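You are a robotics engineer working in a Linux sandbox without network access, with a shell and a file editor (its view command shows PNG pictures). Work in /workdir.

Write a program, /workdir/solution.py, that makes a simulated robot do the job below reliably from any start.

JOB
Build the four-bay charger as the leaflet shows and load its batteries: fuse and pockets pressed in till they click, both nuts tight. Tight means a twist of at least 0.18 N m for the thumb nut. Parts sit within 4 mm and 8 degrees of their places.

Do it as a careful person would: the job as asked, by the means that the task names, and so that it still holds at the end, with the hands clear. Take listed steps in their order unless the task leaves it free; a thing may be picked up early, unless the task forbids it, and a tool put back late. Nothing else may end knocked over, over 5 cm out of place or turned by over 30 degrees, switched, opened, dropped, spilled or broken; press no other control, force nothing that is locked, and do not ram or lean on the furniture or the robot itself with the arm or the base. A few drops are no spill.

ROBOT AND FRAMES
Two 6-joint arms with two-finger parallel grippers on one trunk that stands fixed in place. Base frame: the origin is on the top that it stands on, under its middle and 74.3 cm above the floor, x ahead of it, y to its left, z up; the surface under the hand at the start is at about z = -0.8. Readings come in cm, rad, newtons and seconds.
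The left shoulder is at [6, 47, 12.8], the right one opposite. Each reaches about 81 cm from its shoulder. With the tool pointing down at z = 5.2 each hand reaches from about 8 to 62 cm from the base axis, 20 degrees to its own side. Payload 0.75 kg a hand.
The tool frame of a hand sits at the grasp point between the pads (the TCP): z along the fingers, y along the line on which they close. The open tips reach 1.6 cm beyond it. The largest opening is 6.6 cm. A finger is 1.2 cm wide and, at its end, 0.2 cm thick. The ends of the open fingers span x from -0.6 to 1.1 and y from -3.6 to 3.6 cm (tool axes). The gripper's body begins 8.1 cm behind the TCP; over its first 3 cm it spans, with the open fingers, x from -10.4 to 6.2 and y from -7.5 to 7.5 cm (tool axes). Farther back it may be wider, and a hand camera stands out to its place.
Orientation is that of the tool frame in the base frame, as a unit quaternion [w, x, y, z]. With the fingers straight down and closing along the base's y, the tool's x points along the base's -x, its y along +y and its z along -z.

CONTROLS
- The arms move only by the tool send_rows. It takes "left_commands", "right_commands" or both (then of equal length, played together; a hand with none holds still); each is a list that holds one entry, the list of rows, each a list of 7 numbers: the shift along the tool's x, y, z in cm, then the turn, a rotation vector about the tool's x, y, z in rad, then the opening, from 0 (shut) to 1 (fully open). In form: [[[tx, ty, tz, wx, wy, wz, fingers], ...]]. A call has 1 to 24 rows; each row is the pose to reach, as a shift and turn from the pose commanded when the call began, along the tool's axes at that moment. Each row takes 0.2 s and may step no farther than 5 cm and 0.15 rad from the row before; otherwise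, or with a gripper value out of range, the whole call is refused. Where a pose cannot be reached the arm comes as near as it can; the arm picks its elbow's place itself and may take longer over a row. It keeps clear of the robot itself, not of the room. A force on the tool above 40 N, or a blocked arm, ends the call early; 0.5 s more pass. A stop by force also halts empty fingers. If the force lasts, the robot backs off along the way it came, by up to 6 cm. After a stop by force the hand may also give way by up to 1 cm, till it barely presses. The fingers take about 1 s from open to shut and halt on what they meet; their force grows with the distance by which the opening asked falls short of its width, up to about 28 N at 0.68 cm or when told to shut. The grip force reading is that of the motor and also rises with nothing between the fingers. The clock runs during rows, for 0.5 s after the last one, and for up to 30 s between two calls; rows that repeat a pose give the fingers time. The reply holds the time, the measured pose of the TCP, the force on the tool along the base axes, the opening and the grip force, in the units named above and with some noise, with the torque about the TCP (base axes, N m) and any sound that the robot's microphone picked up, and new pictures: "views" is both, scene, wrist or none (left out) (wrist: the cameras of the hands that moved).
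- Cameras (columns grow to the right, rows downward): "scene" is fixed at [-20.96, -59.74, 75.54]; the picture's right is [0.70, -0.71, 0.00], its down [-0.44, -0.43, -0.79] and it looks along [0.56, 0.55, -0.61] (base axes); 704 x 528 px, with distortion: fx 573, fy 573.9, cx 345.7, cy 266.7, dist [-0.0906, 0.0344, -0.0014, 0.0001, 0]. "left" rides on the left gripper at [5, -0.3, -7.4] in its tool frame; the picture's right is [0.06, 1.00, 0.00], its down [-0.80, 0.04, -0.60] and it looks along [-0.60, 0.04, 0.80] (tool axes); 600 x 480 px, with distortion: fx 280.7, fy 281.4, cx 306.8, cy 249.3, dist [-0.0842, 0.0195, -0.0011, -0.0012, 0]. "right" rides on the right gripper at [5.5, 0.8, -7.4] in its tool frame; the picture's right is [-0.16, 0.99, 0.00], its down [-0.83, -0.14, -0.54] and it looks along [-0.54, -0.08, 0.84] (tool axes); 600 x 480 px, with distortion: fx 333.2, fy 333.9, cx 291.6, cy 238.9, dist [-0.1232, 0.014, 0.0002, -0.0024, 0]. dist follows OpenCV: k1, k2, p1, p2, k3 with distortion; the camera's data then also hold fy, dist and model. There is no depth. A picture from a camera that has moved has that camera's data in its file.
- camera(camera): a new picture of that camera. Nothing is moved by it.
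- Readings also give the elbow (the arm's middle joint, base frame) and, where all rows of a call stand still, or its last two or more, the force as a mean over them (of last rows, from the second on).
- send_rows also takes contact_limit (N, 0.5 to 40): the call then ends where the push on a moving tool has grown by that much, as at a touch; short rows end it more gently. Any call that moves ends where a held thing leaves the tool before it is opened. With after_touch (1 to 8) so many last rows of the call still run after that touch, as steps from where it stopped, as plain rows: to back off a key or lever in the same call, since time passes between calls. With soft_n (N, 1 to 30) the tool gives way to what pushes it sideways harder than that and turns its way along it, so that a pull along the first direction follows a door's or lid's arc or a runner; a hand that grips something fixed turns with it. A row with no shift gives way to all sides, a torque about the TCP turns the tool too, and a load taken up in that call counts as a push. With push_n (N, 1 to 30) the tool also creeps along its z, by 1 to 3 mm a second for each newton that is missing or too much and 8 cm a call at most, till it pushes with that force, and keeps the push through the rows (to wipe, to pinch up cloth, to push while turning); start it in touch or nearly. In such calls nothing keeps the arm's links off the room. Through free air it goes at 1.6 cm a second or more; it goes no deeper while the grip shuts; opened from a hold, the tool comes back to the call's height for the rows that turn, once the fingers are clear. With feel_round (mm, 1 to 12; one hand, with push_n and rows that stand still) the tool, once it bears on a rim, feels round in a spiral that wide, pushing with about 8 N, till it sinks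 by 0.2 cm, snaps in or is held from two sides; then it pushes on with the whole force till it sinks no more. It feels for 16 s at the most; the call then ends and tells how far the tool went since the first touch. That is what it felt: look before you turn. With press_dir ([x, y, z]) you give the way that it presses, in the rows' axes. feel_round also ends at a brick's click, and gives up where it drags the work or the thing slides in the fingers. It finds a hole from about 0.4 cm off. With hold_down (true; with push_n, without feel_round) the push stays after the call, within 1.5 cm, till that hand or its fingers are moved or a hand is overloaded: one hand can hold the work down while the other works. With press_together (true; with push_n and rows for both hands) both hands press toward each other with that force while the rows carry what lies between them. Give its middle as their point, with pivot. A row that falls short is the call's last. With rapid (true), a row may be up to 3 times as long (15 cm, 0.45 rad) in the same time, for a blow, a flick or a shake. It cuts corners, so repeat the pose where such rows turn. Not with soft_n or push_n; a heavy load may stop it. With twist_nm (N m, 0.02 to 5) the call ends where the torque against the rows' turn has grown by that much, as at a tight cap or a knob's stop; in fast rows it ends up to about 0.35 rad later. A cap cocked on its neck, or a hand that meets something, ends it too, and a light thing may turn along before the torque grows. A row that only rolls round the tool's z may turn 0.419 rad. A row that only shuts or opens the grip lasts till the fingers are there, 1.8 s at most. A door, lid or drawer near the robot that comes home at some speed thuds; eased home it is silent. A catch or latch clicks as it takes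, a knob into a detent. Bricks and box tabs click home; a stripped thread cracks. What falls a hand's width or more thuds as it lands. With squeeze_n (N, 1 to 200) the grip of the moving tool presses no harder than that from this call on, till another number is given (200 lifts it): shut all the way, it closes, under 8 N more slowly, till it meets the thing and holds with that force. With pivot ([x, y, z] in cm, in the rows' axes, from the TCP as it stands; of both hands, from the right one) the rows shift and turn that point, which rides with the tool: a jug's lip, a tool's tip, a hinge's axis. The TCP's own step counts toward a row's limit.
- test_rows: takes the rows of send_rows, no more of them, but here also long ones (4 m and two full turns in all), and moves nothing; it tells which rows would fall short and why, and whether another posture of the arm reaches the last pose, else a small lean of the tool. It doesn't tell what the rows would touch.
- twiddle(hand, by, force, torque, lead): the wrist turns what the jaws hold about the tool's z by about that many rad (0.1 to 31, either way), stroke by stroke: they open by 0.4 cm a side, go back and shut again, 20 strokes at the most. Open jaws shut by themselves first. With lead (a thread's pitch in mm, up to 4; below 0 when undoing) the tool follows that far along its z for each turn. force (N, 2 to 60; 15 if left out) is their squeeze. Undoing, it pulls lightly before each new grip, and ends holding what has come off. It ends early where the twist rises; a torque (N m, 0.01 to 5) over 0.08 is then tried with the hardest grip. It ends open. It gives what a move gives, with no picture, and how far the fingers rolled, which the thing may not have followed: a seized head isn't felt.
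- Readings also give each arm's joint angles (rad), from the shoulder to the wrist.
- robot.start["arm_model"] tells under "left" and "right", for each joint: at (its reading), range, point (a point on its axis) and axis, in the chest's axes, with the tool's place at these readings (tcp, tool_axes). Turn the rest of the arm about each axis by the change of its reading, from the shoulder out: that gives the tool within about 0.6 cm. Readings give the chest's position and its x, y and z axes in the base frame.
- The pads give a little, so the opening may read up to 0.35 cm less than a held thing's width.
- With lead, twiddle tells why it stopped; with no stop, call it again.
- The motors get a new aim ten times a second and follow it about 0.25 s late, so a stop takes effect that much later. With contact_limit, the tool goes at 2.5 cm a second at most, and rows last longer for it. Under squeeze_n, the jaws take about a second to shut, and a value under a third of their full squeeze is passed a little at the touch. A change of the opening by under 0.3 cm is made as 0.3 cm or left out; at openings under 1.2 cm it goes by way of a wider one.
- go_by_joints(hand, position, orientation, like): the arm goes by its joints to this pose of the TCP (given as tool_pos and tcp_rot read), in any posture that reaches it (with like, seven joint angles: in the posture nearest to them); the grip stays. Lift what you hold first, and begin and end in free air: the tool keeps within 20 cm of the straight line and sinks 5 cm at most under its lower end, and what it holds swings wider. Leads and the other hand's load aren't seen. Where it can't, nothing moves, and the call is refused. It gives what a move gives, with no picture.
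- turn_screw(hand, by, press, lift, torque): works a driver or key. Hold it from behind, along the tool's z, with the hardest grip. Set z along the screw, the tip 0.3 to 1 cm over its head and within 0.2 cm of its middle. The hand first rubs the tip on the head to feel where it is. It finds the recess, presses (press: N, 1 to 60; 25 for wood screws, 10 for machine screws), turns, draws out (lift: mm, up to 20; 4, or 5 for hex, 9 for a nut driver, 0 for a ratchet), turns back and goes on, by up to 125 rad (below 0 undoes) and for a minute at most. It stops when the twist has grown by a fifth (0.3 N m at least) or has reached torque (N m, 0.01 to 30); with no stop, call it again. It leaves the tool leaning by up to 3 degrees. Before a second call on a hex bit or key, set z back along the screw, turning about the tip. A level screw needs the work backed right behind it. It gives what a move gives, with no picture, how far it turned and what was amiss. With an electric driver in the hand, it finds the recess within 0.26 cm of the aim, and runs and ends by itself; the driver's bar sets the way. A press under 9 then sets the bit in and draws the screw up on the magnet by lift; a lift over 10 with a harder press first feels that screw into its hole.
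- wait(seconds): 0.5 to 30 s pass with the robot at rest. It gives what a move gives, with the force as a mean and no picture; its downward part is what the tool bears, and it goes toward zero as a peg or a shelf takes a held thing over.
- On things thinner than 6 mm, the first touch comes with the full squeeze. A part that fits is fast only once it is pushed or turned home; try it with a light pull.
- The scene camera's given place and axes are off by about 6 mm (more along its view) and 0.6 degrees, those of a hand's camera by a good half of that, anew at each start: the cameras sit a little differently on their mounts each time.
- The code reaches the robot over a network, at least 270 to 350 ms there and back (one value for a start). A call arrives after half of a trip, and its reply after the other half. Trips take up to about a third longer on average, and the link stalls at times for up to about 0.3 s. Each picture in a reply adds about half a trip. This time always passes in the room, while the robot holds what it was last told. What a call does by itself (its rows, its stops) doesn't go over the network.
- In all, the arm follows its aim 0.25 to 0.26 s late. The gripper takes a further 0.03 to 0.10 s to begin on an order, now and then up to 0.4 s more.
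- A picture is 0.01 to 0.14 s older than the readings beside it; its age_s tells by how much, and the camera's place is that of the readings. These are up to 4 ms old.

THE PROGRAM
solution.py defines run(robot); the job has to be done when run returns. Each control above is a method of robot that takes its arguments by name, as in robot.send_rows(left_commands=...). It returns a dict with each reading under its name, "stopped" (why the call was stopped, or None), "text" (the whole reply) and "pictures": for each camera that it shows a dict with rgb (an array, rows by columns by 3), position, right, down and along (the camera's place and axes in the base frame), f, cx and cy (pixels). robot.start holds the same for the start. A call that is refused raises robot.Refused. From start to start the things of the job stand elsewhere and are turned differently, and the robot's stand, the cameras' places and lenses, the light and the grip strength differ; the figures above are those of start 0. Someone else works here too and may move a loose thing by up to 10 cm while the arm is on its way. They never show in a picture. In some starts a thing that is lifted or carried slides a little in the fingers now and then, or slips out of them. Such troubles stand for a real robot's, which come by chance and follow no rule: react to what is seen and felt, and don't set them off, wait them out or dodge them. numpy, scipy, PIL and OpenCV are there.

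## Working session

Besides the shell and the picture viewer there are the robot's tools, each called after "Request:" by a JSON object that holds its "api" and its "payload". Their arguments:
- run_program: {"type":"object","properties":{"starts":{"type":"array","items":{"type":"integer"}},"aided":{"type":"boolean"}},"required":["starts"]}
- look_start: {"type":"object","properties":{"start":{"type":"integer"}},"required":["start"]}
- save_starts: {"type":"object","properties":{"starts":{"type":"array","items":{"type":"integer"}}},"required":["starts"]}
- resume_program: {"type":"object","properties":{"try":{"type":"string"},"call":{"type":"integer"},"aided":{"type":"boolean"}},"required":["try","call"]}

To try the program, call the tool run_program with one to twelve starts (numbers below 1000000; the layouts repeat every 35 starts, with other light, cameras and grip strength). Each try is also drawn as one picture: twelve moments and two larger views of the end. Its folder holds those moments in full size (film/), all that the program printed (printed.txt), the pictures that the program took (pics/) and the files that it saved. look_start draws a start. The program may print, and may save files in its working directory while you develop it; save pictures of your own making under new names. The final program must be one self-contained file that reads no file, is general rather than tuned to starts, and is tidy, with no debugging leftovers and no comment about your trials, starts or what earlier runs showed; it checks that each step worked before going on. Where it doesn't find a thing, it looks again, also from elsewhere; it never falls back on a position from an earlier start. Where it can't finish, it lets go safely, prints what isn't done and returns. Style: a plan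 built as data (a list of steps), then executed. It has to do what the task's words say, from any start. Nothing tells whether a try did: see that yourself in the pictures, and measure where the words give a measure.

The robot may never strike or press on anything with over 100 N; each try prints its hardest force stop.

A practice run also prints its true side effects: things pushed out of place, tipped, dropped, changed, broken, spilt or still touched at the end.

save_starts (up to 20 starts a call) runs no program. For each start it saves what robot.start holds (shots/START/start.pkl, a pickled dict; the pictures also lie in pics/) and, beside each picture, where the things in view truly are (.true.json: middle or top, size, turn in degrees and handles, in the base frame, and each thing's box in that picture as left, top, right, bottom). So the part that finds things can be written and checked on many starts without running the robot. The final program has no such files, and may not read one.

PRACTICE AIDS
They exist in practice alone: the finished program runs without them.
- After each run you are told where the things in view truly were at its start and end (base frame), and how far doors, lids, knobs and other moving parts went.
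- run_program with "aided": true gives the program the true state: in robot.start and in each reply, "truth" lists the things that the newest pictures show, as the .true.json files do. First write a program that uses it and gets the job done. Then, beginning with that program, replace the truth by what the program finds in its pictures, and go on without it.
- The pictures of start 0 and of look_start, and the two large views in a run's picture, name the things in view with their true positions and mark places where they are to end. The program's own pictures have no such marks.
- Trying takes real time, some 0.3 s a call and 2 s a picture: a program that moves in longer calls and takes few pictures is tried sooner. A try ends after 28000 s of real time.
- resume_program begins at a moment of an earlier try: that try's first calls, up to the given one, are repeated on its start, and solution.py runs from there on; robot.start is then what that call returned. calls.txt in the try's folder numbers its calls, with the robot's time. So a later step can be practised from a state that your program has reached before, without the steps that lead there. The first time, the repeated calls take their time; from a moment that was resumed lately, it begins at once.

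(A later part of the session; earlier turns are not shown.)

```bash
cd /workdir && ls && wc -l src/*.py && cat tools/build.sh && cat tools/stub.sh
```

```text
pics
runs
shots
solution.py
src
start0
tmp
tools
   207 src/a_geometry.py
   154 src/b_models.py
   302 src/c_vision.py
    84 src/d_chain.py
   149 src/e_belief.py
    92 src/f_clutter.py
   381 src/g_arm.py
    91 src/h_views.py
   210 src/i_detect.py
   111 src/i_hunt.py
   241 src/j_world.py
   171 src/k_grips.py
   106 src/l_survey.py
   415 src/m_work.py
    25 src/n_run.py
  2739 total
#!/bin/bash
cd /workdir; python - <<'F'
import glob,re
s='\n\n\n'.join(open(f).read().strip('\n') for f in sorted(glob.glob('src/*.py')))+'\n'
open('solution.py','w').write(s);compile(s,'solution.py','exec');print(len(s.split('\n')),'lines')
F
#!/bin/bash
# usage: stub.sh 'python args for tr.drive'
cat > /workdir/solution.py <<F
import os;os.environ['OMP_NUM_THREADS']='1'
import sys;sys.path.insert(0,'/workdir/tools')
import tr
def run(robot):tr.drive(robot,$1)
F
```

```bash
cd /workdir && cat src/m_work.py src/n_run.py
```

```text
# --------------------------------------------------------------------------
# The plan, and fitting one part
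# --------------------------------------------------------------------------

@dataclass(frozen=True)
class Step:
    """One part: its kind, what it goes onto, its seat there, the seat's depth, and how it is made fast."""
    kind: Kind
    base: Kind
    seat: tuple
    depth: float
    fastening: str = "lower"
    approach: float = 2.5    # cm above the rim from which it comes straight down
    which: int = 0           # which one of the bases of that kind
    lean: float = 6.0        # degrees by which it may lean in its seat
    stand: "Step" = None     # where it can be stood for a new grip, if it cannot stand on the bench


PLAN = [
    *(Step(CARD, CHASSIS, (*seat, PLATE), 0.97) for seat in CARD_SEATS),
    Step(SUPPLY, CHASSIS, (*SUPPLY_SEAT, PLATE), 0.76),
    Step(CAPACITOR, CHASSIS, (*CAPACITOR_SEAT, PLATE), 0.89),
    Step(FAN, CHASSIS, (*FAN_SEAT, PLATE), 0.96),
    Step(FUSE, CHASSIS, (*FUSE_SEAT, PLATE), 1.17, "press", stand=Step(FUSE, HOLDER, (0, 0, RACK_FLOOR), 1.0, lean=18)),
    Step(COVER, CHASSIS, (0, 0, PLATE), 1.3, approach=7.5),
    *(Step(NUT, STUD, (0, 0, 0), 1.3, "screw", 3.8, which) for which in range(len(STUDS))),
    *(Step(POCKET, COVER, (*bay, COVER_TOP - POCKET_FOOT), POCKET_FOOT, "press") for bay in BAYS),
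    *(Step(PACK, COVER, (*bay, COVER_TOP - POCKET_FOOT + POCKET_FLOOR), 2.17) for bay in BAYS),
]


class Fitting:
    """Carries out one step of the plan."""

    TRIES = 30
    UPRIGHT = 18 * DEG
    TIGHT = 0.3    # N m on a nut; the job's 0.18 and a margin for the friction in the reading
    PLAY = spread((0.1, 0.04, 0.1), (1, 2, 1))      # how a thing may sit in the fingers that have just shut on it
    SLIDE = spread((0.15, 0.01, 0.15), (0.3, 3, 0.3))     # how it may have slid there since the last look
    NUDGE = spread((0.15, 0.15, 0), (0, 0, 0.7))    # how the work may have slid on the bench

    def __init__(self, lookout, step):
        self.lookout, self.world, self.rig, self.step = lookout, lookout.world, lookout.rig, step
        self.base = self.world.present(step.base)[step.which]
        self.thing = self.move = self.arm = self.watcher = self.doubted = None
        self.shunned, self.clicks, self.work_lost, self.setbacks = [], self.rig.clicks, False, 0

    # ---- where things are

    @property
    def seat(self):
        return self.base.pose @ pose(np.array(self.step.seat) * self.rig.belief.size)

    @property
    def rim(self):
        return self.step.depth * self.rig.belief.size

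    @property
    def target(self):
        return self.seat if self.move.final else self.move.target

    @property
    def height(self):
        return self.thing.pose[2, 3] - self.target[2, 3]

    @property
    def foot(self):
        """The middle of the held thing's underside, in the tool's frame."""
        return self.thing.frame.local.value[:3, 3]

    @property
    def heel(self):
        """How far above the seat the highest point of the thing's underside is."""
        shell = self.thing.kind.shell
        return self.thing.body.points(shell[shell[:, 2] < 0.01])[:, 2].max() - self.seat[2, 3]

    @property
    def straight(self):
        return angle(self.thing.pose[:3, 2], Z) < self.step.lean * DEG

    @property
    def entered(self):
        offset = between(nearest_twin(self.thing, self.seat), self.thing.pose)
        return (norm(offset[:2]) < min(0.2 * self.thing.body.radius, 0.6) and -1 < offset[2] < self.rim - 0.17
                and norm(offset[3:]) < 30 * DEG)

    @property
    def seated(self):
        return norm(between(self.seat, self.thing.pose)[:3]) < 0.3 and self.straight and self.heel < 0.45

    @property
    def work(self):
        return self.world.work if self.base.fitted else self.base

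    @property
    def loose(self):
        return [thing for thing in self.world.present(self.step.kind) if not thing.fitted]

    @property
    def steepest(self):
        """How far the fingers may lean at the seat: a nut is turned, and a started part pressed home, from above."""
        if self.step.fastening == "screw":
            return 4 * DEG
        return self.UPRIGHT if self.step.fastening == "press" and self.thing and self.entered else STEEPEST

    def above(self, height):
        """The tool's pose at which the held thing is so far above its target."""
        return shifted(self.target, height * Z) @ inverse(self.thing.frame.local.value)

    def opening_at(self, tool):
        """The opening that leaves the fingers most room between the thing and its neighbours."""
        clutter = self.world.clutter(but=self.thing)
        openings = np.minimum(self.move.width + np.array([2.0, 1.6, 1.2, 0.9, 0.7]), FULL_OPENING)
        return max(openings, key=lambda opening: round(min(
            (opening - self.move.width) / 2, clutter.gaps(placed_balls(tool, self.arm.hand_balls(opening))).min()), 1))

    def views(self):
        return [arm.look() for arm in (self.watcher, self.arm) if arm]

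    def sees(self, views, thing):
        """In how many of the views the thing is found where it should be; the cover's edges are faint."""
        least, fewest = {COVER: (0.33, 25), STUD: (0.55, 10), NUT: (0.42, 12)}.get(thing.kind, (0.42, 25))
        return sum(bool(self.world.sight(view, thing, least, fewest)) for view in views)

    def sees_load(self, views, slid=1.0):
        for wider in (slid, 9):
            self.thing.frame.loosen(wider * self.SLIDE, self.arm.tool.pose @ pose(PINCH))
            if self.sees(views, self.thing):
                return True
        return False

    def look_at_load(self, views, slid=1.0):
        if not self.sees_load(views, slid):
            raise Trouble("it is not to be seen in the fingers")

    def look_at_work(self, views):
        self.work_lost = not self.sees(views[::-1], self.work) and self.step.kind is not COVER
        if self.work_lost:
            raise Trouble("the work is not where it was")
        if self.base.kind is STUD and self.arm.held:
            self.sees(views, self.base)

    def look_at_both(self, slid=1.0):
        views = self.views()
        self.look_at_work(views)
        self.look_at_load(views, slid)

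    def call_watcher(self):
        """Has the other hand look on from the side, from where a thing's height and lean show best."""
        arm, other, seated = self.arm, self.rig.other(self.arm), self.above(0)
        reserved = [arm.balls(arm.angles_for(tool)) + (0, 0, 0, 2)
                    for tool in (arm.tool.pose, seated, seated @ pose(-BACK_OFF * Z))]
        views = self.lookout.look_across(other, self.thing, 1, reserved)
        self.thing.frame.loosen(self.SLIDE, arm.tool.pose @ pose(PINCH))
        self.sees(views, self.work)
        self.watcher = other if self.sees(views, self.thing) else None
        if self.step.kind is PACK and not self.world.read_label(self.thing, views):
            raise Trouble("it is the wrong way round")

    # ---- the parts of a carry

    def grasp(self):
        arm, thing, move = self.arm, self.thing, self.move
        arm.opening = self.opening_at(thing.pose @ move.grip)
        self.lookout.go(arm, arm.angles_for(thing.pose @ move.grip @ pose(-BACK_OFF * Z)))
        if not self.sees([arm.look()], thing):
            self.world.lose(thing)
            raise Trouble("it is not where it was")
        tool = thing.pose @ move.grip
        near = tool @ pose(-0.6 * BACK_OFF * Z)
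        arm.glide(near)
        arm.settle(arm.angles_for(near), PINCH, (arm.opening - move.width) / 8)
        self.shut_at(tool)
        self.seize()

    def shut_at(self, tool):
        arm, width = self.arm, self.move.width
        arm.glide(tool, 0.5)
        short = arm.tool.pose[2, 3] - tool[2, 3]
        if short > 0.6:
            raise Trouble("the fingers came down on something")
        if short > 0.12:
            arm.dip(PINCH, short)
        arm.set_opening(0)
        if abs(arm.width + 0.1 - width) > 0.2 + 0.06 * width:
            arm.set_opening(self.opening_at(tool))
            self.world.lose(self.thing)
            raise Trouble("the fingers did not get hold of it")

    def seize(self):
        """The fingers centre the thing and square it up; along their pads it stays as it was."""
        pinch, grip = self.arm.tool.pose @ pose(PINCH), self.move.grip @ pose(PINCH)
        offset = between(pinch, self.thing.pose @ grip) * (1, 0, 1, 0, 1, 0)
        self.thing.frame.put(self.arm.tool, pinch @ nudge(offset) @ inverse(grip), self.PLAY, pinch)
        self.arm.held = self.thing

    def lift(self):
        self.arm.glide(shifted(self.arm.tool.pose, 3 * Z), 0.5)
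        self.look_at_load(self.views())

    def set_down(self):
        arm = self.arm
        self.lookout.go(arm, arm.angles_for(self.above(3)))
        self.look_at_load(self.views())
        arm.glide(self.above(1.2), 0.5)
        arm.glide(self.above(0), 0.3)
        arm.dip(self.foot, max(self.height, 0) + 0.1)
        if self.height > 0.3:
            arm.dip(self.foot, 0.3)
        if self.height > 0.5:
            raise Trouble("something is in the way where it was to stand")
        self.release(self.rig.belief.table)
        aside = (self.thing.pose - self.target)[:3, 3] * (1, 1, 0)
        self.thing.frame.put(self.rig.belief.table, shifted(self.target, aside), RESTING)

    def insert(self):
        """Lines the thing up over its seat and brings it past the rim."""
        arm = self.arm
        self.lookout.go(arm, arm.angles_for(self.above(self.rim + self.step.approach)))
        views = self.views()
        self.look_at_work(views)
        seen = self.sees_load(views)
        self.call_watcher()
        if not (seen or self.watcher):
            raise Trouble("it is not to be seen in the fingers")

        def poise():
            return arm.poised(self.above(self.rim), self.foot, 1.0)

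        arm.glide(arm.chain.tool(poise()), 0.5)
        arm.settle(poise(), self.foot, 0.08)
        self.look_at_both(0.1)
        arm.settle(poise(), self.foot, 0.04)
        self.pass_rim()
        self.world.chassis.frame.loosen(self.NUDGE)
        self.look_at_both()
        if not (self.entered and (self.straight or self.heel < self.rim - 0.1)):
            raise Trouble("it came down on the rim")

    def pass_rim(self):
        """Goes down, and stirs where the thing catches.  A nut would tip in the fingers if it were pushed hard."""
        sturdy, before = self.base.kind is not STUD, self.height
        self.arm.dip(self.foot, max(before - self.rim, 0) + sturdy * max(0.4, 0.28 * self.rim))
        for stir in (0.08, 0.13, 0.2):
            if self.height > self.rim - (0.2 if sturdy else 0.35):
                depth, before = np.clip(before - self.height, 0.12, 0.35), self.height
                self.arm.dip(self.foot, depth, stir)
        if sturdy and not self.entered:
            self.arm.push(8, feel_round=3)

    def lower(self):
        self.arm.glide(self.above(-0.15), 0.3)
        if self.height > 0.2:
            self.arm.dip(self.foot, 0.4, 0.12)
        if self.height > 0.2:
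            self.arm.push(10, feel_round=3)
        self.thing.fast = True

    def press(self):
        """Pushes the thing in lightly; with upright fingers, on till it clicks."""
        self.arm.push(30 if angle(self.move.grip[:3, 2], -Z) < self.UPRIGHT else 12)
        self.thing.fast = self.rig.clicks > self.clicks

    def regrip(self, roll, point):
        """Takes the nut anew, with the last joint at `roll` and a point of the tool on the nut's axis."""
        arm = self.arm
        arm.set_opening(self.move.width + 1.4)
        if not arm.aim_known:
            arm.renew_aim()
        arm.roll(roll - arm.joints.true[5])
        self.world.chassis.frame.loosen(0.5 * self.NUDGE)
        self.sees([arm.look()], self.work)
        angles = np.append(arm.angles_for(self.seat @ self.move.grip)[:5], roll)
        self.shut_at(arm.chain.tool(angles) @ arm.tool.local.value @ pose(-point))

    def tighten(self, roll):
        """Turns the nut in small steps, past where the pads bite best on its rim; returns the highest twist."""
        arm, pivot, highest = self.arm, PINCH * X, 0.0
        self.regrip(roll, pivot)
        for _ in range(14):
            arm.play([arm.chain.solve(arm.chain.tool(arm.aim) @ pose(pivot) @ turned(0.05 * Z) @ pose(-pivot))])
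            highest = max(highest, arm.twist)
            if highest > self.TIGHT or arm.width < self.move.width - 0.3:
                break
        return highest

    def screw(self):
        """Spins the nut down stroke by stroke, and tightens it where it resists."""
        arm, enough = self.arm, self.TIGHT
        self.let_be(self.base.frame)
        self.thing.frame.put(self.base.frame, self.seat, spread((0.03, 0.03, 0.3), 1))
        first, last = arm.free_rolls(arm.joints.true, self.world.clutter(arm, self.thing))
        for _ in range(int(55 / max(last - first, 0.8)) + 8):
            self.regrip(first, 0 * X)
            if arm.roll(last - first, twist_nm=0.12)["stopped"]:
                twist = self.tighten(first)
                self.thing.fast = twist > enough
                if self.thing.fast:
                    break
                enough = max(enough - 0.04 * (twist > 0.15), 0.22)
        self.world.chassis.frame.loosen(self.NUDGE)

    def let_be(self, support):
        """From now on the thing goes with what it stands on."""
        self.thing.frame.attach(support)
        self.arm.held, self.arm.joints.load = None, 0.0

    def release(self, support):
        arm = self.arm
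        self.let_be(support)
        arm.play([arm.aim_for(arm.joints.true)])
        arm.set_opening(self.opening_at(arm.tool.pose))
        arm.glide(arm.tool.pose @ pose(-BACK_OFF * Z))

    def check(self):
        """Looks whether the thing sits in its seat; in doubt, from several sides."""
        thing, views, felt = self.thing, self.views(), self.seated
        lean = 0.67 * self.step.lean / thing.kind.model.radius
        thing.frame.loosen(spread((0.07, 0.07, 0.2 if self.watcher else 0.07), lean))
        self.look_at_work(views)
        if self.sees(views, thing) < len(views) or thing.fast and not (self.seated and (felt or self.watcher)):
            if not self.lookout.study(thing, [self.seat, thing.pose]):
                self.world.lose(thing)
        thing.fitted = thing.found and thing.fast and self.seated

    # ---- the whole step

    def choose(self):
        """The part that is easiest to bring to the seat, and its next carry."""
        lift, options = self.rim + self.step.approach, []
        loose = sorted(self.loose, key=lambda thing: thing is not self.thing)
        urgent = [thing for thing in loose if self.arm and thing is self.arm.held
                  or norm(thing.body.middle - self.seat[:3, 3]) < thing.body.radius + 3]
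        for thing in urgent[:1] or loose:
            started = thing is self.thing and self.entered
            seats = nearest_twin(thing, self.seat)[None] if started else self.seat @ thing.kind.twins
            move = Planner(self.world, thing, self.shunned).plan(seats, lift, self.steepest)
            options += [(move, thing)] * math.isfinite(move.cost)
            if thing is self.thing and move.cost < Planner.HOPELESS:
                break
        if not options:
            self.doubted = loose[0] if loose and self.setbacks % 3 == 2 else None
            raise Trouble("no grip brings it to its seat" if loose else "it is not to be found")
        self.move, self.thing = min(options, key=lambda option: option[0].cost)
        self.arm = self.move.arm
        if self.move.final:
            twin = inverse(self.move.target) @ self.seat
            self.thing.frame.relabel(twin)
            self.move.grip = inverse(twin) @ self.move.grip

    def carry(self):
        self.watcher = None
        self.choose()
        stand = self.step.stand
        if self.move.cost > Planner.HOPELESS and stand and self.world.present(stand.base) and not self.arm.held:
            Fitting(self.lookout, stand).run()
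            self.thing.fast = self.thing.fitted = False
            return
        if not self.arm.held:
            self.grasp()
            if not (self.move.final and self.entered):
                self.lift()
        if not self.move.final:
            self.set_down()
            return
        if not self.entered:
            self.insert()
        getattr(self, self.step.fastening)()
        self.release(self.base.frame)
        self.check()

    def put_away(self):
        self.watcher, planner = None, Planner(self.world, self.thing)
        self.move = planner.detour(np.full_like(planner.taking, np.inf))
        if np.isinf(self.move.cost):
            raise Trouble(f"there is no place to put the {self.step.kind.name} down")
        self.set_down()

    def recover(self):
        """Gets the hand clear, and finds again whatever has gone astray."""
        arm, thing = self.arm, self.doubted or self.thing
        if arm:
            if arm.held and arm.width < 0.08:
                self.world.lose(arm.held)
                arm.held = None
            self.work_lost |= norm(arm.tool.pose[:3, 3] - self.world.chassis.pose[:3, 3]) < 16
            arm.rise(self.world.clutter(arm, thing))
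        if arm and arm.held:
            if not (self.sees_load([arm.look()]) or self.lookout.study(thing, [thing.pose])):
                print(f"The {thing.kind.name} is felt in the fingers, but not seen.")
        elif self.doubted:
            self.world.lose(thing)
        self.doubted = None
        if self.work_lost:
            self.lookout.find_work()
            self.work_lost = False
        if thing and not thing.found or not self.loose:
            least = max(SURE - 0.03 * self.setbacks, DOUBTFUL - 0.03)
            self.lookout.find(self.step.kind, thing and thing.body.middle, least)

    def run(self):
        """Carries and recovers in turn; each setback makes it trust the map of unknown things a little less."""
        action = self.carry
        for _ in range(self.TRIES):
            self.world.terrain.doubt = min(0.15 * self.setbacks, 1.0)
            try:
                action()
                action = self.carry
            except (Trouble, ValueError) as trouble:
                print(f"The {self.step.kind.name}: {trouble}.")
                self.shunned += [self.move] * bool(self.move)
                action, self.setbacks = self.recover, self.setbacks + 1
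            if self.thing and self.thing.fitted:
                return
        raise Trouble(f"the {self.step.kind.name} could not be fitted")

def tidy_up(lookout, fitting):
    """Sets down what a hand still holds, and takes both hands away."""
    for arm in sorted(lookout.rig.arms, key=lambda one: not one.held) * 3:
        try:
            if arm.held:
                fitting.put_away()
            arm.rise(lookout.world.clutter(arm))
            lookout.park(arm)
        except Trouble as trouble:
            print(f"While tidying up: {trouble}.")


def run(robot):
    lookout, fitting, done = Lookout(World(Rig(robot))), None, 0
    try:
        lookout.survey()
        for step in PLAN:
            fitting = Fitting(lookout, step)
            fitting.run()
            done += 1
        print("The charger is built and loaded.")
    except Trouble as trouble:
        print(f"Stopped: {trouble}.  Not fitted: {', '.join(step.kind.name for step in PLAN[done:])}.")
    tidy_up(lookout, fitting)
```

```bash
cd /workdir && cat src/k_grips.py src/l_survey.py
```

```text
# --------------------------------------------------------------------------
# Choosing grips, and places to set a thing down for a new grip
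# --------------------------------------------------------------------------

PINCH = np.array([0.28, 0.0, 1.35])    # the point between the fingertips, in the tool's frame
BACK_OFF = 5.0                         # cm along the fingers from where a thing is looked at to its grip
STEEPEST = 72 * DEG                    # how far the fingers may lean from the vertical

# Where the fingertips may pinch: point, closing axis, width, and how unwelcome that grip is.
PINCH_SITES = {
    CARD: [((0, 0, 2.8), X, 0.8, 0), ((0, 0, 3.3), X, 0.8, 0.4), ((0, 0, 0.6), X, 0.7, 2)]
    + [((x, 0, 0.6), Y, 4.6, 3) for x in (-0.25, 0, 0.25)] + [((0, y, 2.4), X, 0.16, 2) for y in (-1.8, 1.8)],
    SUPPLY: [((x, 0, 2.1), Y, 4.0, abs(x) / 2) for x in (-2.8, -1.5, 0, 1.5, 2.8)]
    + [((x, 0, 1.7), Z, 3.4, 1) for x in (-2.5, 0, 2.5)],
    FAN: [((0, 0, 2.8), Y, 4.0, 0), ((0, 0, 3.1), X, 1.2, 0.5), ((0, 0, 2.0), X, 1.2, 2)]
    + [((x, 0, 2.0), axis, 4.0, 1.5) for x in (-0.2, 0.2) for axis in (Y, Z)],
    CAPACITOR: [((0, 0, 2.5), X, 2.0, 0), ((0, 0, 1.7), X, 2.0, 1.5), ((0, 0, 1.75), Z, 3.5, 3)],
    FUSE: [((0, y, 2.4), X, 0.84, 1.6 * y ** 2) for y in (-1.0, -0.6, 0, 0.6, 1.0)]
    + [((x, y, 1.69), Z, 3.38, 0) for x in (-0.3, 0.3) for y in (-0.5, 0.5)]
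    + [((x, 0, 2.4), Y, 2.9, 0) for x in (-0.3, 0.3)],
    COVER: [((0, 0, 6.2), Y, 1.23, 0)],
    NUT: [((0, 0, 0.8), X, 2.33, 0), ((0, 0, 1.15), X, 2.33, 1.5), ((0, 0, 0.8), Z, 1.6, 3)],
    POCKET: [((x, 0, 2.2), Y, 2.27, abs(x) / 2) for x in (-2.4, -1.6, -0.8, 0, 0.8, 1.6, 2.4)]
    + [((x, 0, 1.715), Z, 3.43, abs(x) / 8) for x in (-2.0, -1.0, 0, 1.0, 2.0)],
    PACK: [((0, 0, 5.7), Y, 1.46, 0)] + [((0, 0, z), X, 5.9, 4) for z in (2.5, 3.7, 5.0)]
    + [((x, 0, z), Y, 1.46, 3) for x in (-1.6, 1.6) for z in (1.5, 3.7, 5.7)],
}


@dataclass
class Move:
    """One carry: the arm, the tool's pose in the thing's frame, the width held, and where the thing goes."""
    arm: Arm
    grip: np.ndarray
    width: float
    target: np.ndarray
    cost: float
    final: bool


class Grips:
    """All the grips on a kind of thing."""

    def __init__(self, kind, size, arm):
        own, found = Clutter([boxes_at(np.eye(4), kind.middles * size, kind.halves * size)]), []
        for point, axis, width, cost in PINCH_SITES[kind]:
            start = X if abs(axis[2]) > 0.9 else -Z
            for closing, pitch in itertools.product((axis, -axis), np.arange(0, 360, 7.5) * DEG):
                along = rot(axis * pitch) @ start
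                grip = pose(np.array(point) * size, np.stack([np.cross(closing, along), closing, along], 1))
                found.append((grip @ pose(-PINCH * (kind is not NUT, 1, 1)), width * size, cost))
        found = [(twin @ grip, width, cost) for grip, width, cost in found
                 if own.gaps(placed_balls(grip, arm.hand_balls(width + 0.8))).min() > 0.1
                 for twin in kind.twins[:6 if kind.round else 1]]
        self.poses, self.widths, self.costs = (np.array(column) for column in zip(*found))

    def add(self, grip, width):
        self.poses = np.concatenate([self.poses, [grip]])
        self.widths, self.costs = np.append(self.widths, width), np.append(self.costs, np.inf)


def stances(kind):
    """The poses, for size 1, in which a thing stands on a floor, each with the slope at which it would tip."""
    found = []
    for turn in FACES_DOWN[:1] if kind is COVER else FACES_DOWN:
        corners = (kind.model.corners - kind.model.middle) @ rot(turn).T
        height = -corners[:, 2].min()
        sole = corners[corners[:, 2] < 0.05 - height, :2]
        found.append((pose(height * Z, rot(turn)) @ pose(-kind.model.middle),
                      max(min(sole.max(0).min(), -sole.min(0).max()) / height, 0.17 * kind.round)))
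    return found


class Planner:
    """Finds the next carry that brings a thing toward its seat."""

    HOPELESS = 20

    def __init__(self, world, thing, shunned=()):
        self.world, self.thing, self.arms = world, thing, world.rig.arms
        self.grips = Grips(thing.kind, world.belief.size, self.arms[0])
        self.clutter = world.clutter(but=thing)
        self.beside = Clutter([self.clutter.boxes], terrain=self.clutter.terrain)
        holders = np.array([arm.held is thing for arm in self.arms])
        if holders.any():
            self.grips.add(inverse(thing.frame.local.value), self.arms[holders.argmax()].width)
            self.taking = np.where(holders[:, None] & np.isinf(self.grips.costs), 0.0, np.inf)
        else:
            sunk = max(world.floor - thing.body.points(thing.kind.model.corners)[:, 2].min(), 0)
            self.taking = self.costs(shifted(thing.pose, sunk * Z)[None], 3.0)[:, 0] + self.grips.costs
        for move in shunned:
            self.taking[self.arms.index(move.arm)] += 1.5 * (np.abs(self.grips.poses - move.grip).max((1, 2)) < 0.3)

    def costs(self, places, lift, wanted=None, steepest=STEEPEST):
        """How awkward each grip is for each arm (arm x place x grip); infinite where it cannot be done."""
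        tools = places[:, None] @ self.grips.poses
        tilts = np.arccos(np.clip(-tools[..., 2, 2], -1, 1))
        costs = np.full((2, *tilts.shape), np.inf)
        for number, arm in enumerate(self.arms):
            place, grip = np.nonzero((tilts < steepest) & (True if wanted is None else np.isfinite(wanted[number])))
            at = tools[place, grip]
            angles = arm.chain.solve(np.array([at, at @ pose(-BACK_OFF * Z), shifted(at, lift * Z)]))
            room = arm.chain.room(angles - arm.joints.offset.value).min(0)
            swing = np.abs(angles - angles[0]).max((0, 2))
            for width in np.unique(self.grips.widths):
                some = np.flatnonzero((room > 0.08) & (swing < 0.6) & (np.abs(angles[0, :, 3]) < 2.0)
                                      & (self.grips.widths[grip] == width))
                hand = arm.hand_balls(min(width + 0.9, FULL_OPENING))
                balls = np.concatenate([placed_balls(at[some], hand), arm.limb_balls(angles[0, some])], 1)
                spare = ((self.clutter.gaps(balls) + 0.05) / (0.12 + 0.25 * balls[..., 3])).min(1)
                some, spare = some[spare > 1], spare[spare > 1]
                clear = (arm.gaps(angles[1:, some], self.clutter, width + 0.9, loaded=False) > 0.3).all(0)
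                some, spare = some[clear], spare[clear]
                balls = placed_balls(at[some], hand)
                cramping, crowding = self.cramping(balls), 0.3 / np.clip(self.beside.gaps(balls).min(1), 0.25, 1.2)
                costs[number, place[some], grip[some]] = (
                    (tilts[place[some], grip[some]] / (45 * DEG)) ** 2 + 1.5 / np.minimum(spare, 2.4)
                    + 0.1 / np.minimum(room[some], 0.4) + swing[some] + 0.2 * angles[0, some, 3] ** 2
                    + (norm(at[some, :3, 3] - arm.chain.shoulder) / 70) ** 4 + crowding - 0.25
                    + (cramping if wanted is None else np.where(cramping > 0, np.inf, 0)))
        return costs

    def move(self, totals, places, final=False):
        """The cheapest carry with a grip that the robot will take."""
        while True:
            arm, place, grip = np.unravel_index(np.argmin(totals), totals.shape)
            move = Move(self.arms[arm], self.grips.poses[grip], self.grips.widths[grip], places[place],
                        totals[arm, place, grip], final)
            tool = self.thing.pose @ move.grip
            cramped = self.cramping(placed_balls(tool, move.arm.hand_balls(FULL_OPENING))) > 0
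            if np.isinf(move.cost) or move.arm.held or not cramped or move.arm.may_reach(tool):
                return move
            totals[arm, :, grip] = self.taking[arm, grip] = np.inf

    def cramping(self, balls):
        """By how much the balls are nearer than 4 cm to the robot's feet."""
        return Clutter.FAR - Clutter([self.world.feet]).gaps(balls + (0, 0, 0, 4 - Clutter.FAR)).min(-1)

    def stopovers(self, count):
        """Random poses in which the thing stands on a free part of the bench, and how unwelcome they are."""
        kind, size, random = self.thing.kind, self.world.belief.size, self.world.rig.random
        steady = [(pose(where[:3, 3] * size, where[:3, :3]), slope) for where, slope in stances(kind) if slope > 0.16]
        chosen = random.integers(len(steady), size=8 * count)
        floors = np.tile(pose(self.world.floor * Z), (len(chosen), 1, 1))
        floors[:, :2, 3] = random.uniform((8, -36), (52, 50), (len(chosen), 2))
        floors[:, :3, :3] = spins(2, random.uniform(0, 2 * math.pi, len(chosen)))
        places, slopes = floors @ np.array([steady[k][0] for k in chosen]), np.array([steady[k][1] for k in chosen])
        free = self.beside.gaps(placed_balls(places, dots(kind.shell * size))).min(1) > 2.5
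        costs = 0.3 / slopes + norm((places - self.thing.pose)[:, :3, 3]) / 80
        return places[free][:count], costs[free][:count]

    def detour(self, onward):
        """The best carry to a stopover; where no grip leads on, it had best stand upright in the middle."""
        places, wobbles = self.stopovers(900)
        setting = self.taking[:, None] + self.costs(places, 3.0, self.taking) + wobbles[:, None]
        remaining = self.HOPELESS + norm(places[:, :2, 3] - (25, 0)) / 5 + 4 * (1 - places[:, 2, 2])
        useful = np.isfinite(setting).any((0, 2))
        leading_on = (onward[:, None] + self.costs(places[useful], 3.0, onward)).min((0, 2))
        remaining[useful] = np.minimum(remaining[useful], leading_on)
        return self.move(setting + remaining[:, None], places)

    def plan(self, seats, lift, steepest):
        """The first carry of the best way to one of the seats; failing that, a carry to a more open place."""
        seating = 1.5 * self.costs(seats, lift, steepest=steepest)
        best = self.move(self.taking[:, None] + seating, seats, final=True)
        for enough in (9, 14, 16, self.HOPELESS, self.HOPELESS):
            if best.cost > enough and np.isfinite(seating).any() and np.isfinite(self.taking).any():
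                best = min(best, self.detour(seating.min(1) + self.grips.costs), key=lambda move: move.cost)
        return best


# --------------------------------------------------------------------------
# Looking round the bench
# --------------------------------------------------------------------------

class Lookout:
    """Moves the hand cameras about to find things."""

    def __init__(self, world):
        self.world, self.rig = world, world.rig

    def park(self, arm):
        home = np.array([-0.1 * np.sign(arm.chain.shoulder[1]), -0.5, 1.8, 0, 1.5, 0])
        if stride(arm.joints.true, home) > 6:
            arm.travel(home, self.world.clutter(arm, arm.held))

    def go(self, arm, angles):
        self.park(self.rig.other(arm))
        arm.travel(angles, self.world.clutter(arm, arm.held))

    def tour(self, arm, points, distances, count):
        """Views of the points from several sides."""
        self.park(self.rig.other(arm))
        window = Window(arm, arm.fingers_seen(FULL_OPENING))
        return self.visit(arm, covering_views(arm, window, points, distances, self.world.clutter(arm), count))

    def visit(self, arm, stops):
        arm.opening, views = FULL_OPENING, []
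        for angles in stops:
            try:
                arm.travel(angles, self.world.clutter(arm))
                views.append(arm.look())
            except Trouble as trouble:
                print(f"One view is left out: {trouble}.")
        return views

    def look_across(self, arm, thing, count, reserved=()):
        """Low views of a thing's broad side, from outside the balls that are reserved for the other arm."""
        window, model = Window(arm, arm.fingers_seen(FULL_OPENING)), thing.kind.model
        points = thing.body.points(self.rig.random.choice(thing.kind.shell, 16))
        across = thing.pose[:3, np.argmin((model.high - model.low)[:2])] * (not thing.kind.round)
        return self.visit(arm, side_views(arm, window, points, across, self.world.clutter(arm, None, reserved),
                                          self.world.clutter(arm, thing), count))

    def sweep(self, count):
        """Views of the whole bench."""
        views = []
        for arm in self.rig.free_arms:
            ys = range(-6, 70, 4) if arm.side == "left" else range(-54, 8, 4)
            points = [(x, y, 2.0) for x in range(0, 68, 4) for y in ys if x > 15 or not 37 < abs(y) < 58]
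            views += self.tour(arm, np.array(points), (25, 40), count)
        return views

    def nearest_arm(self, spot):
        return min(self.rig.free_arms, key=lambda arm: norm(arm.chain.shoulder - spot) + 0.3 * norm(arm.tool.pose[:3, 3] - spot))

    def look_about(self, spot):
        """Views of the bench round a spot, and the corners of that area."""
        corners = np.clip(spot[:2] + [[-16], [16]], *BENCH)
        points = [(x, y, 2.0) for x, y in itertools.product(*np.linspace(corners[0] + 4, corners[1] - 4, 7).T)]
        return self.tour(self.nearest_arm(spot), np.array(points), (22, 32), 7), corners

    def study(self, thing, guesses):
        """Looks at a thing from several sides; returns whether it is found near one of the guesses."""
        arm, points, views = self.nearest_arm(thing.body.middle), thing.body.points(thing.kind.shell), []
        if len(self.rig.free_arms) == 2:
            views = self.tour(arm, points, np.array([13, 20]) + thing.body.radius, 2)
        return self.world.study(thing, views + self.look_across(arm, thing, 5 - len(views)), guesses)

    def find_work(self):
        world = self.world
        views, corners = self.look_about(world.chassis.body.middle)
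        world.chassis.frame.loosen(SHOVED)
        if len(world.calibrate(views, 0.52)) < 2:
            world.follow_work(views, corners)
            world.calibrate(views, 0.45)

    def find(self, kind, hint, least):
        """Looks for a missing thing: about the hint, then all over the bench, then about the likeliest spots."""
        world, missing, spots = self.world, self.world.missing(kind), [None] if hint is None else [hint, None]
        while spots and not any(thing.found for thing in missing):
            spot = spots.pop(0)
            views, corners = (self.sweep(12), BENCH) if spot is None else self.look_about(spot)
            finds = world.usual_finds(kind, views, corners)
            finds += world.fallen(missing[0], views, world.perches(kind, corners))
            world.accept(finds, views, least)
            if spot is None:
                places = np.array([find.pose[:3, 3] for find in finds])
                spots += list(distinct(places, np.array([find.score for find in finds]), np.eye(3) / 10, 2))

    def survey(self):
        """Calibrates the arms on the chassis, finds the parts and maps what else stands about."""
        world, belief = self.world, self.rig.belief
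        views = self.sweep(15)
        world.spot_chassis(views)
        for arm in self.rig.arms[::-1]:
            views += self.tour(arm, world.chassis.body.points(CHASSIS.middles), (22, 40), 5)
        unknown = belief.covariance.copy()
        world.calibrate(views, 0.58)
        belief.covariance = 0.3 * unknown
        world.calibrate(views, 0.58)
        world.place_studs()
        for kinds in ([COVER, CARD_RACK, PACK_RACK], [PACK, CARD], [HOLDER, SUPPLY, FAN, CAPACITOR, FUSE, POCKET, NUT]):
            world.accept([find for kind in kinds for find in world.usual_finds(kind, views, BENCH)], views)
        world.map_terrain(views)
```

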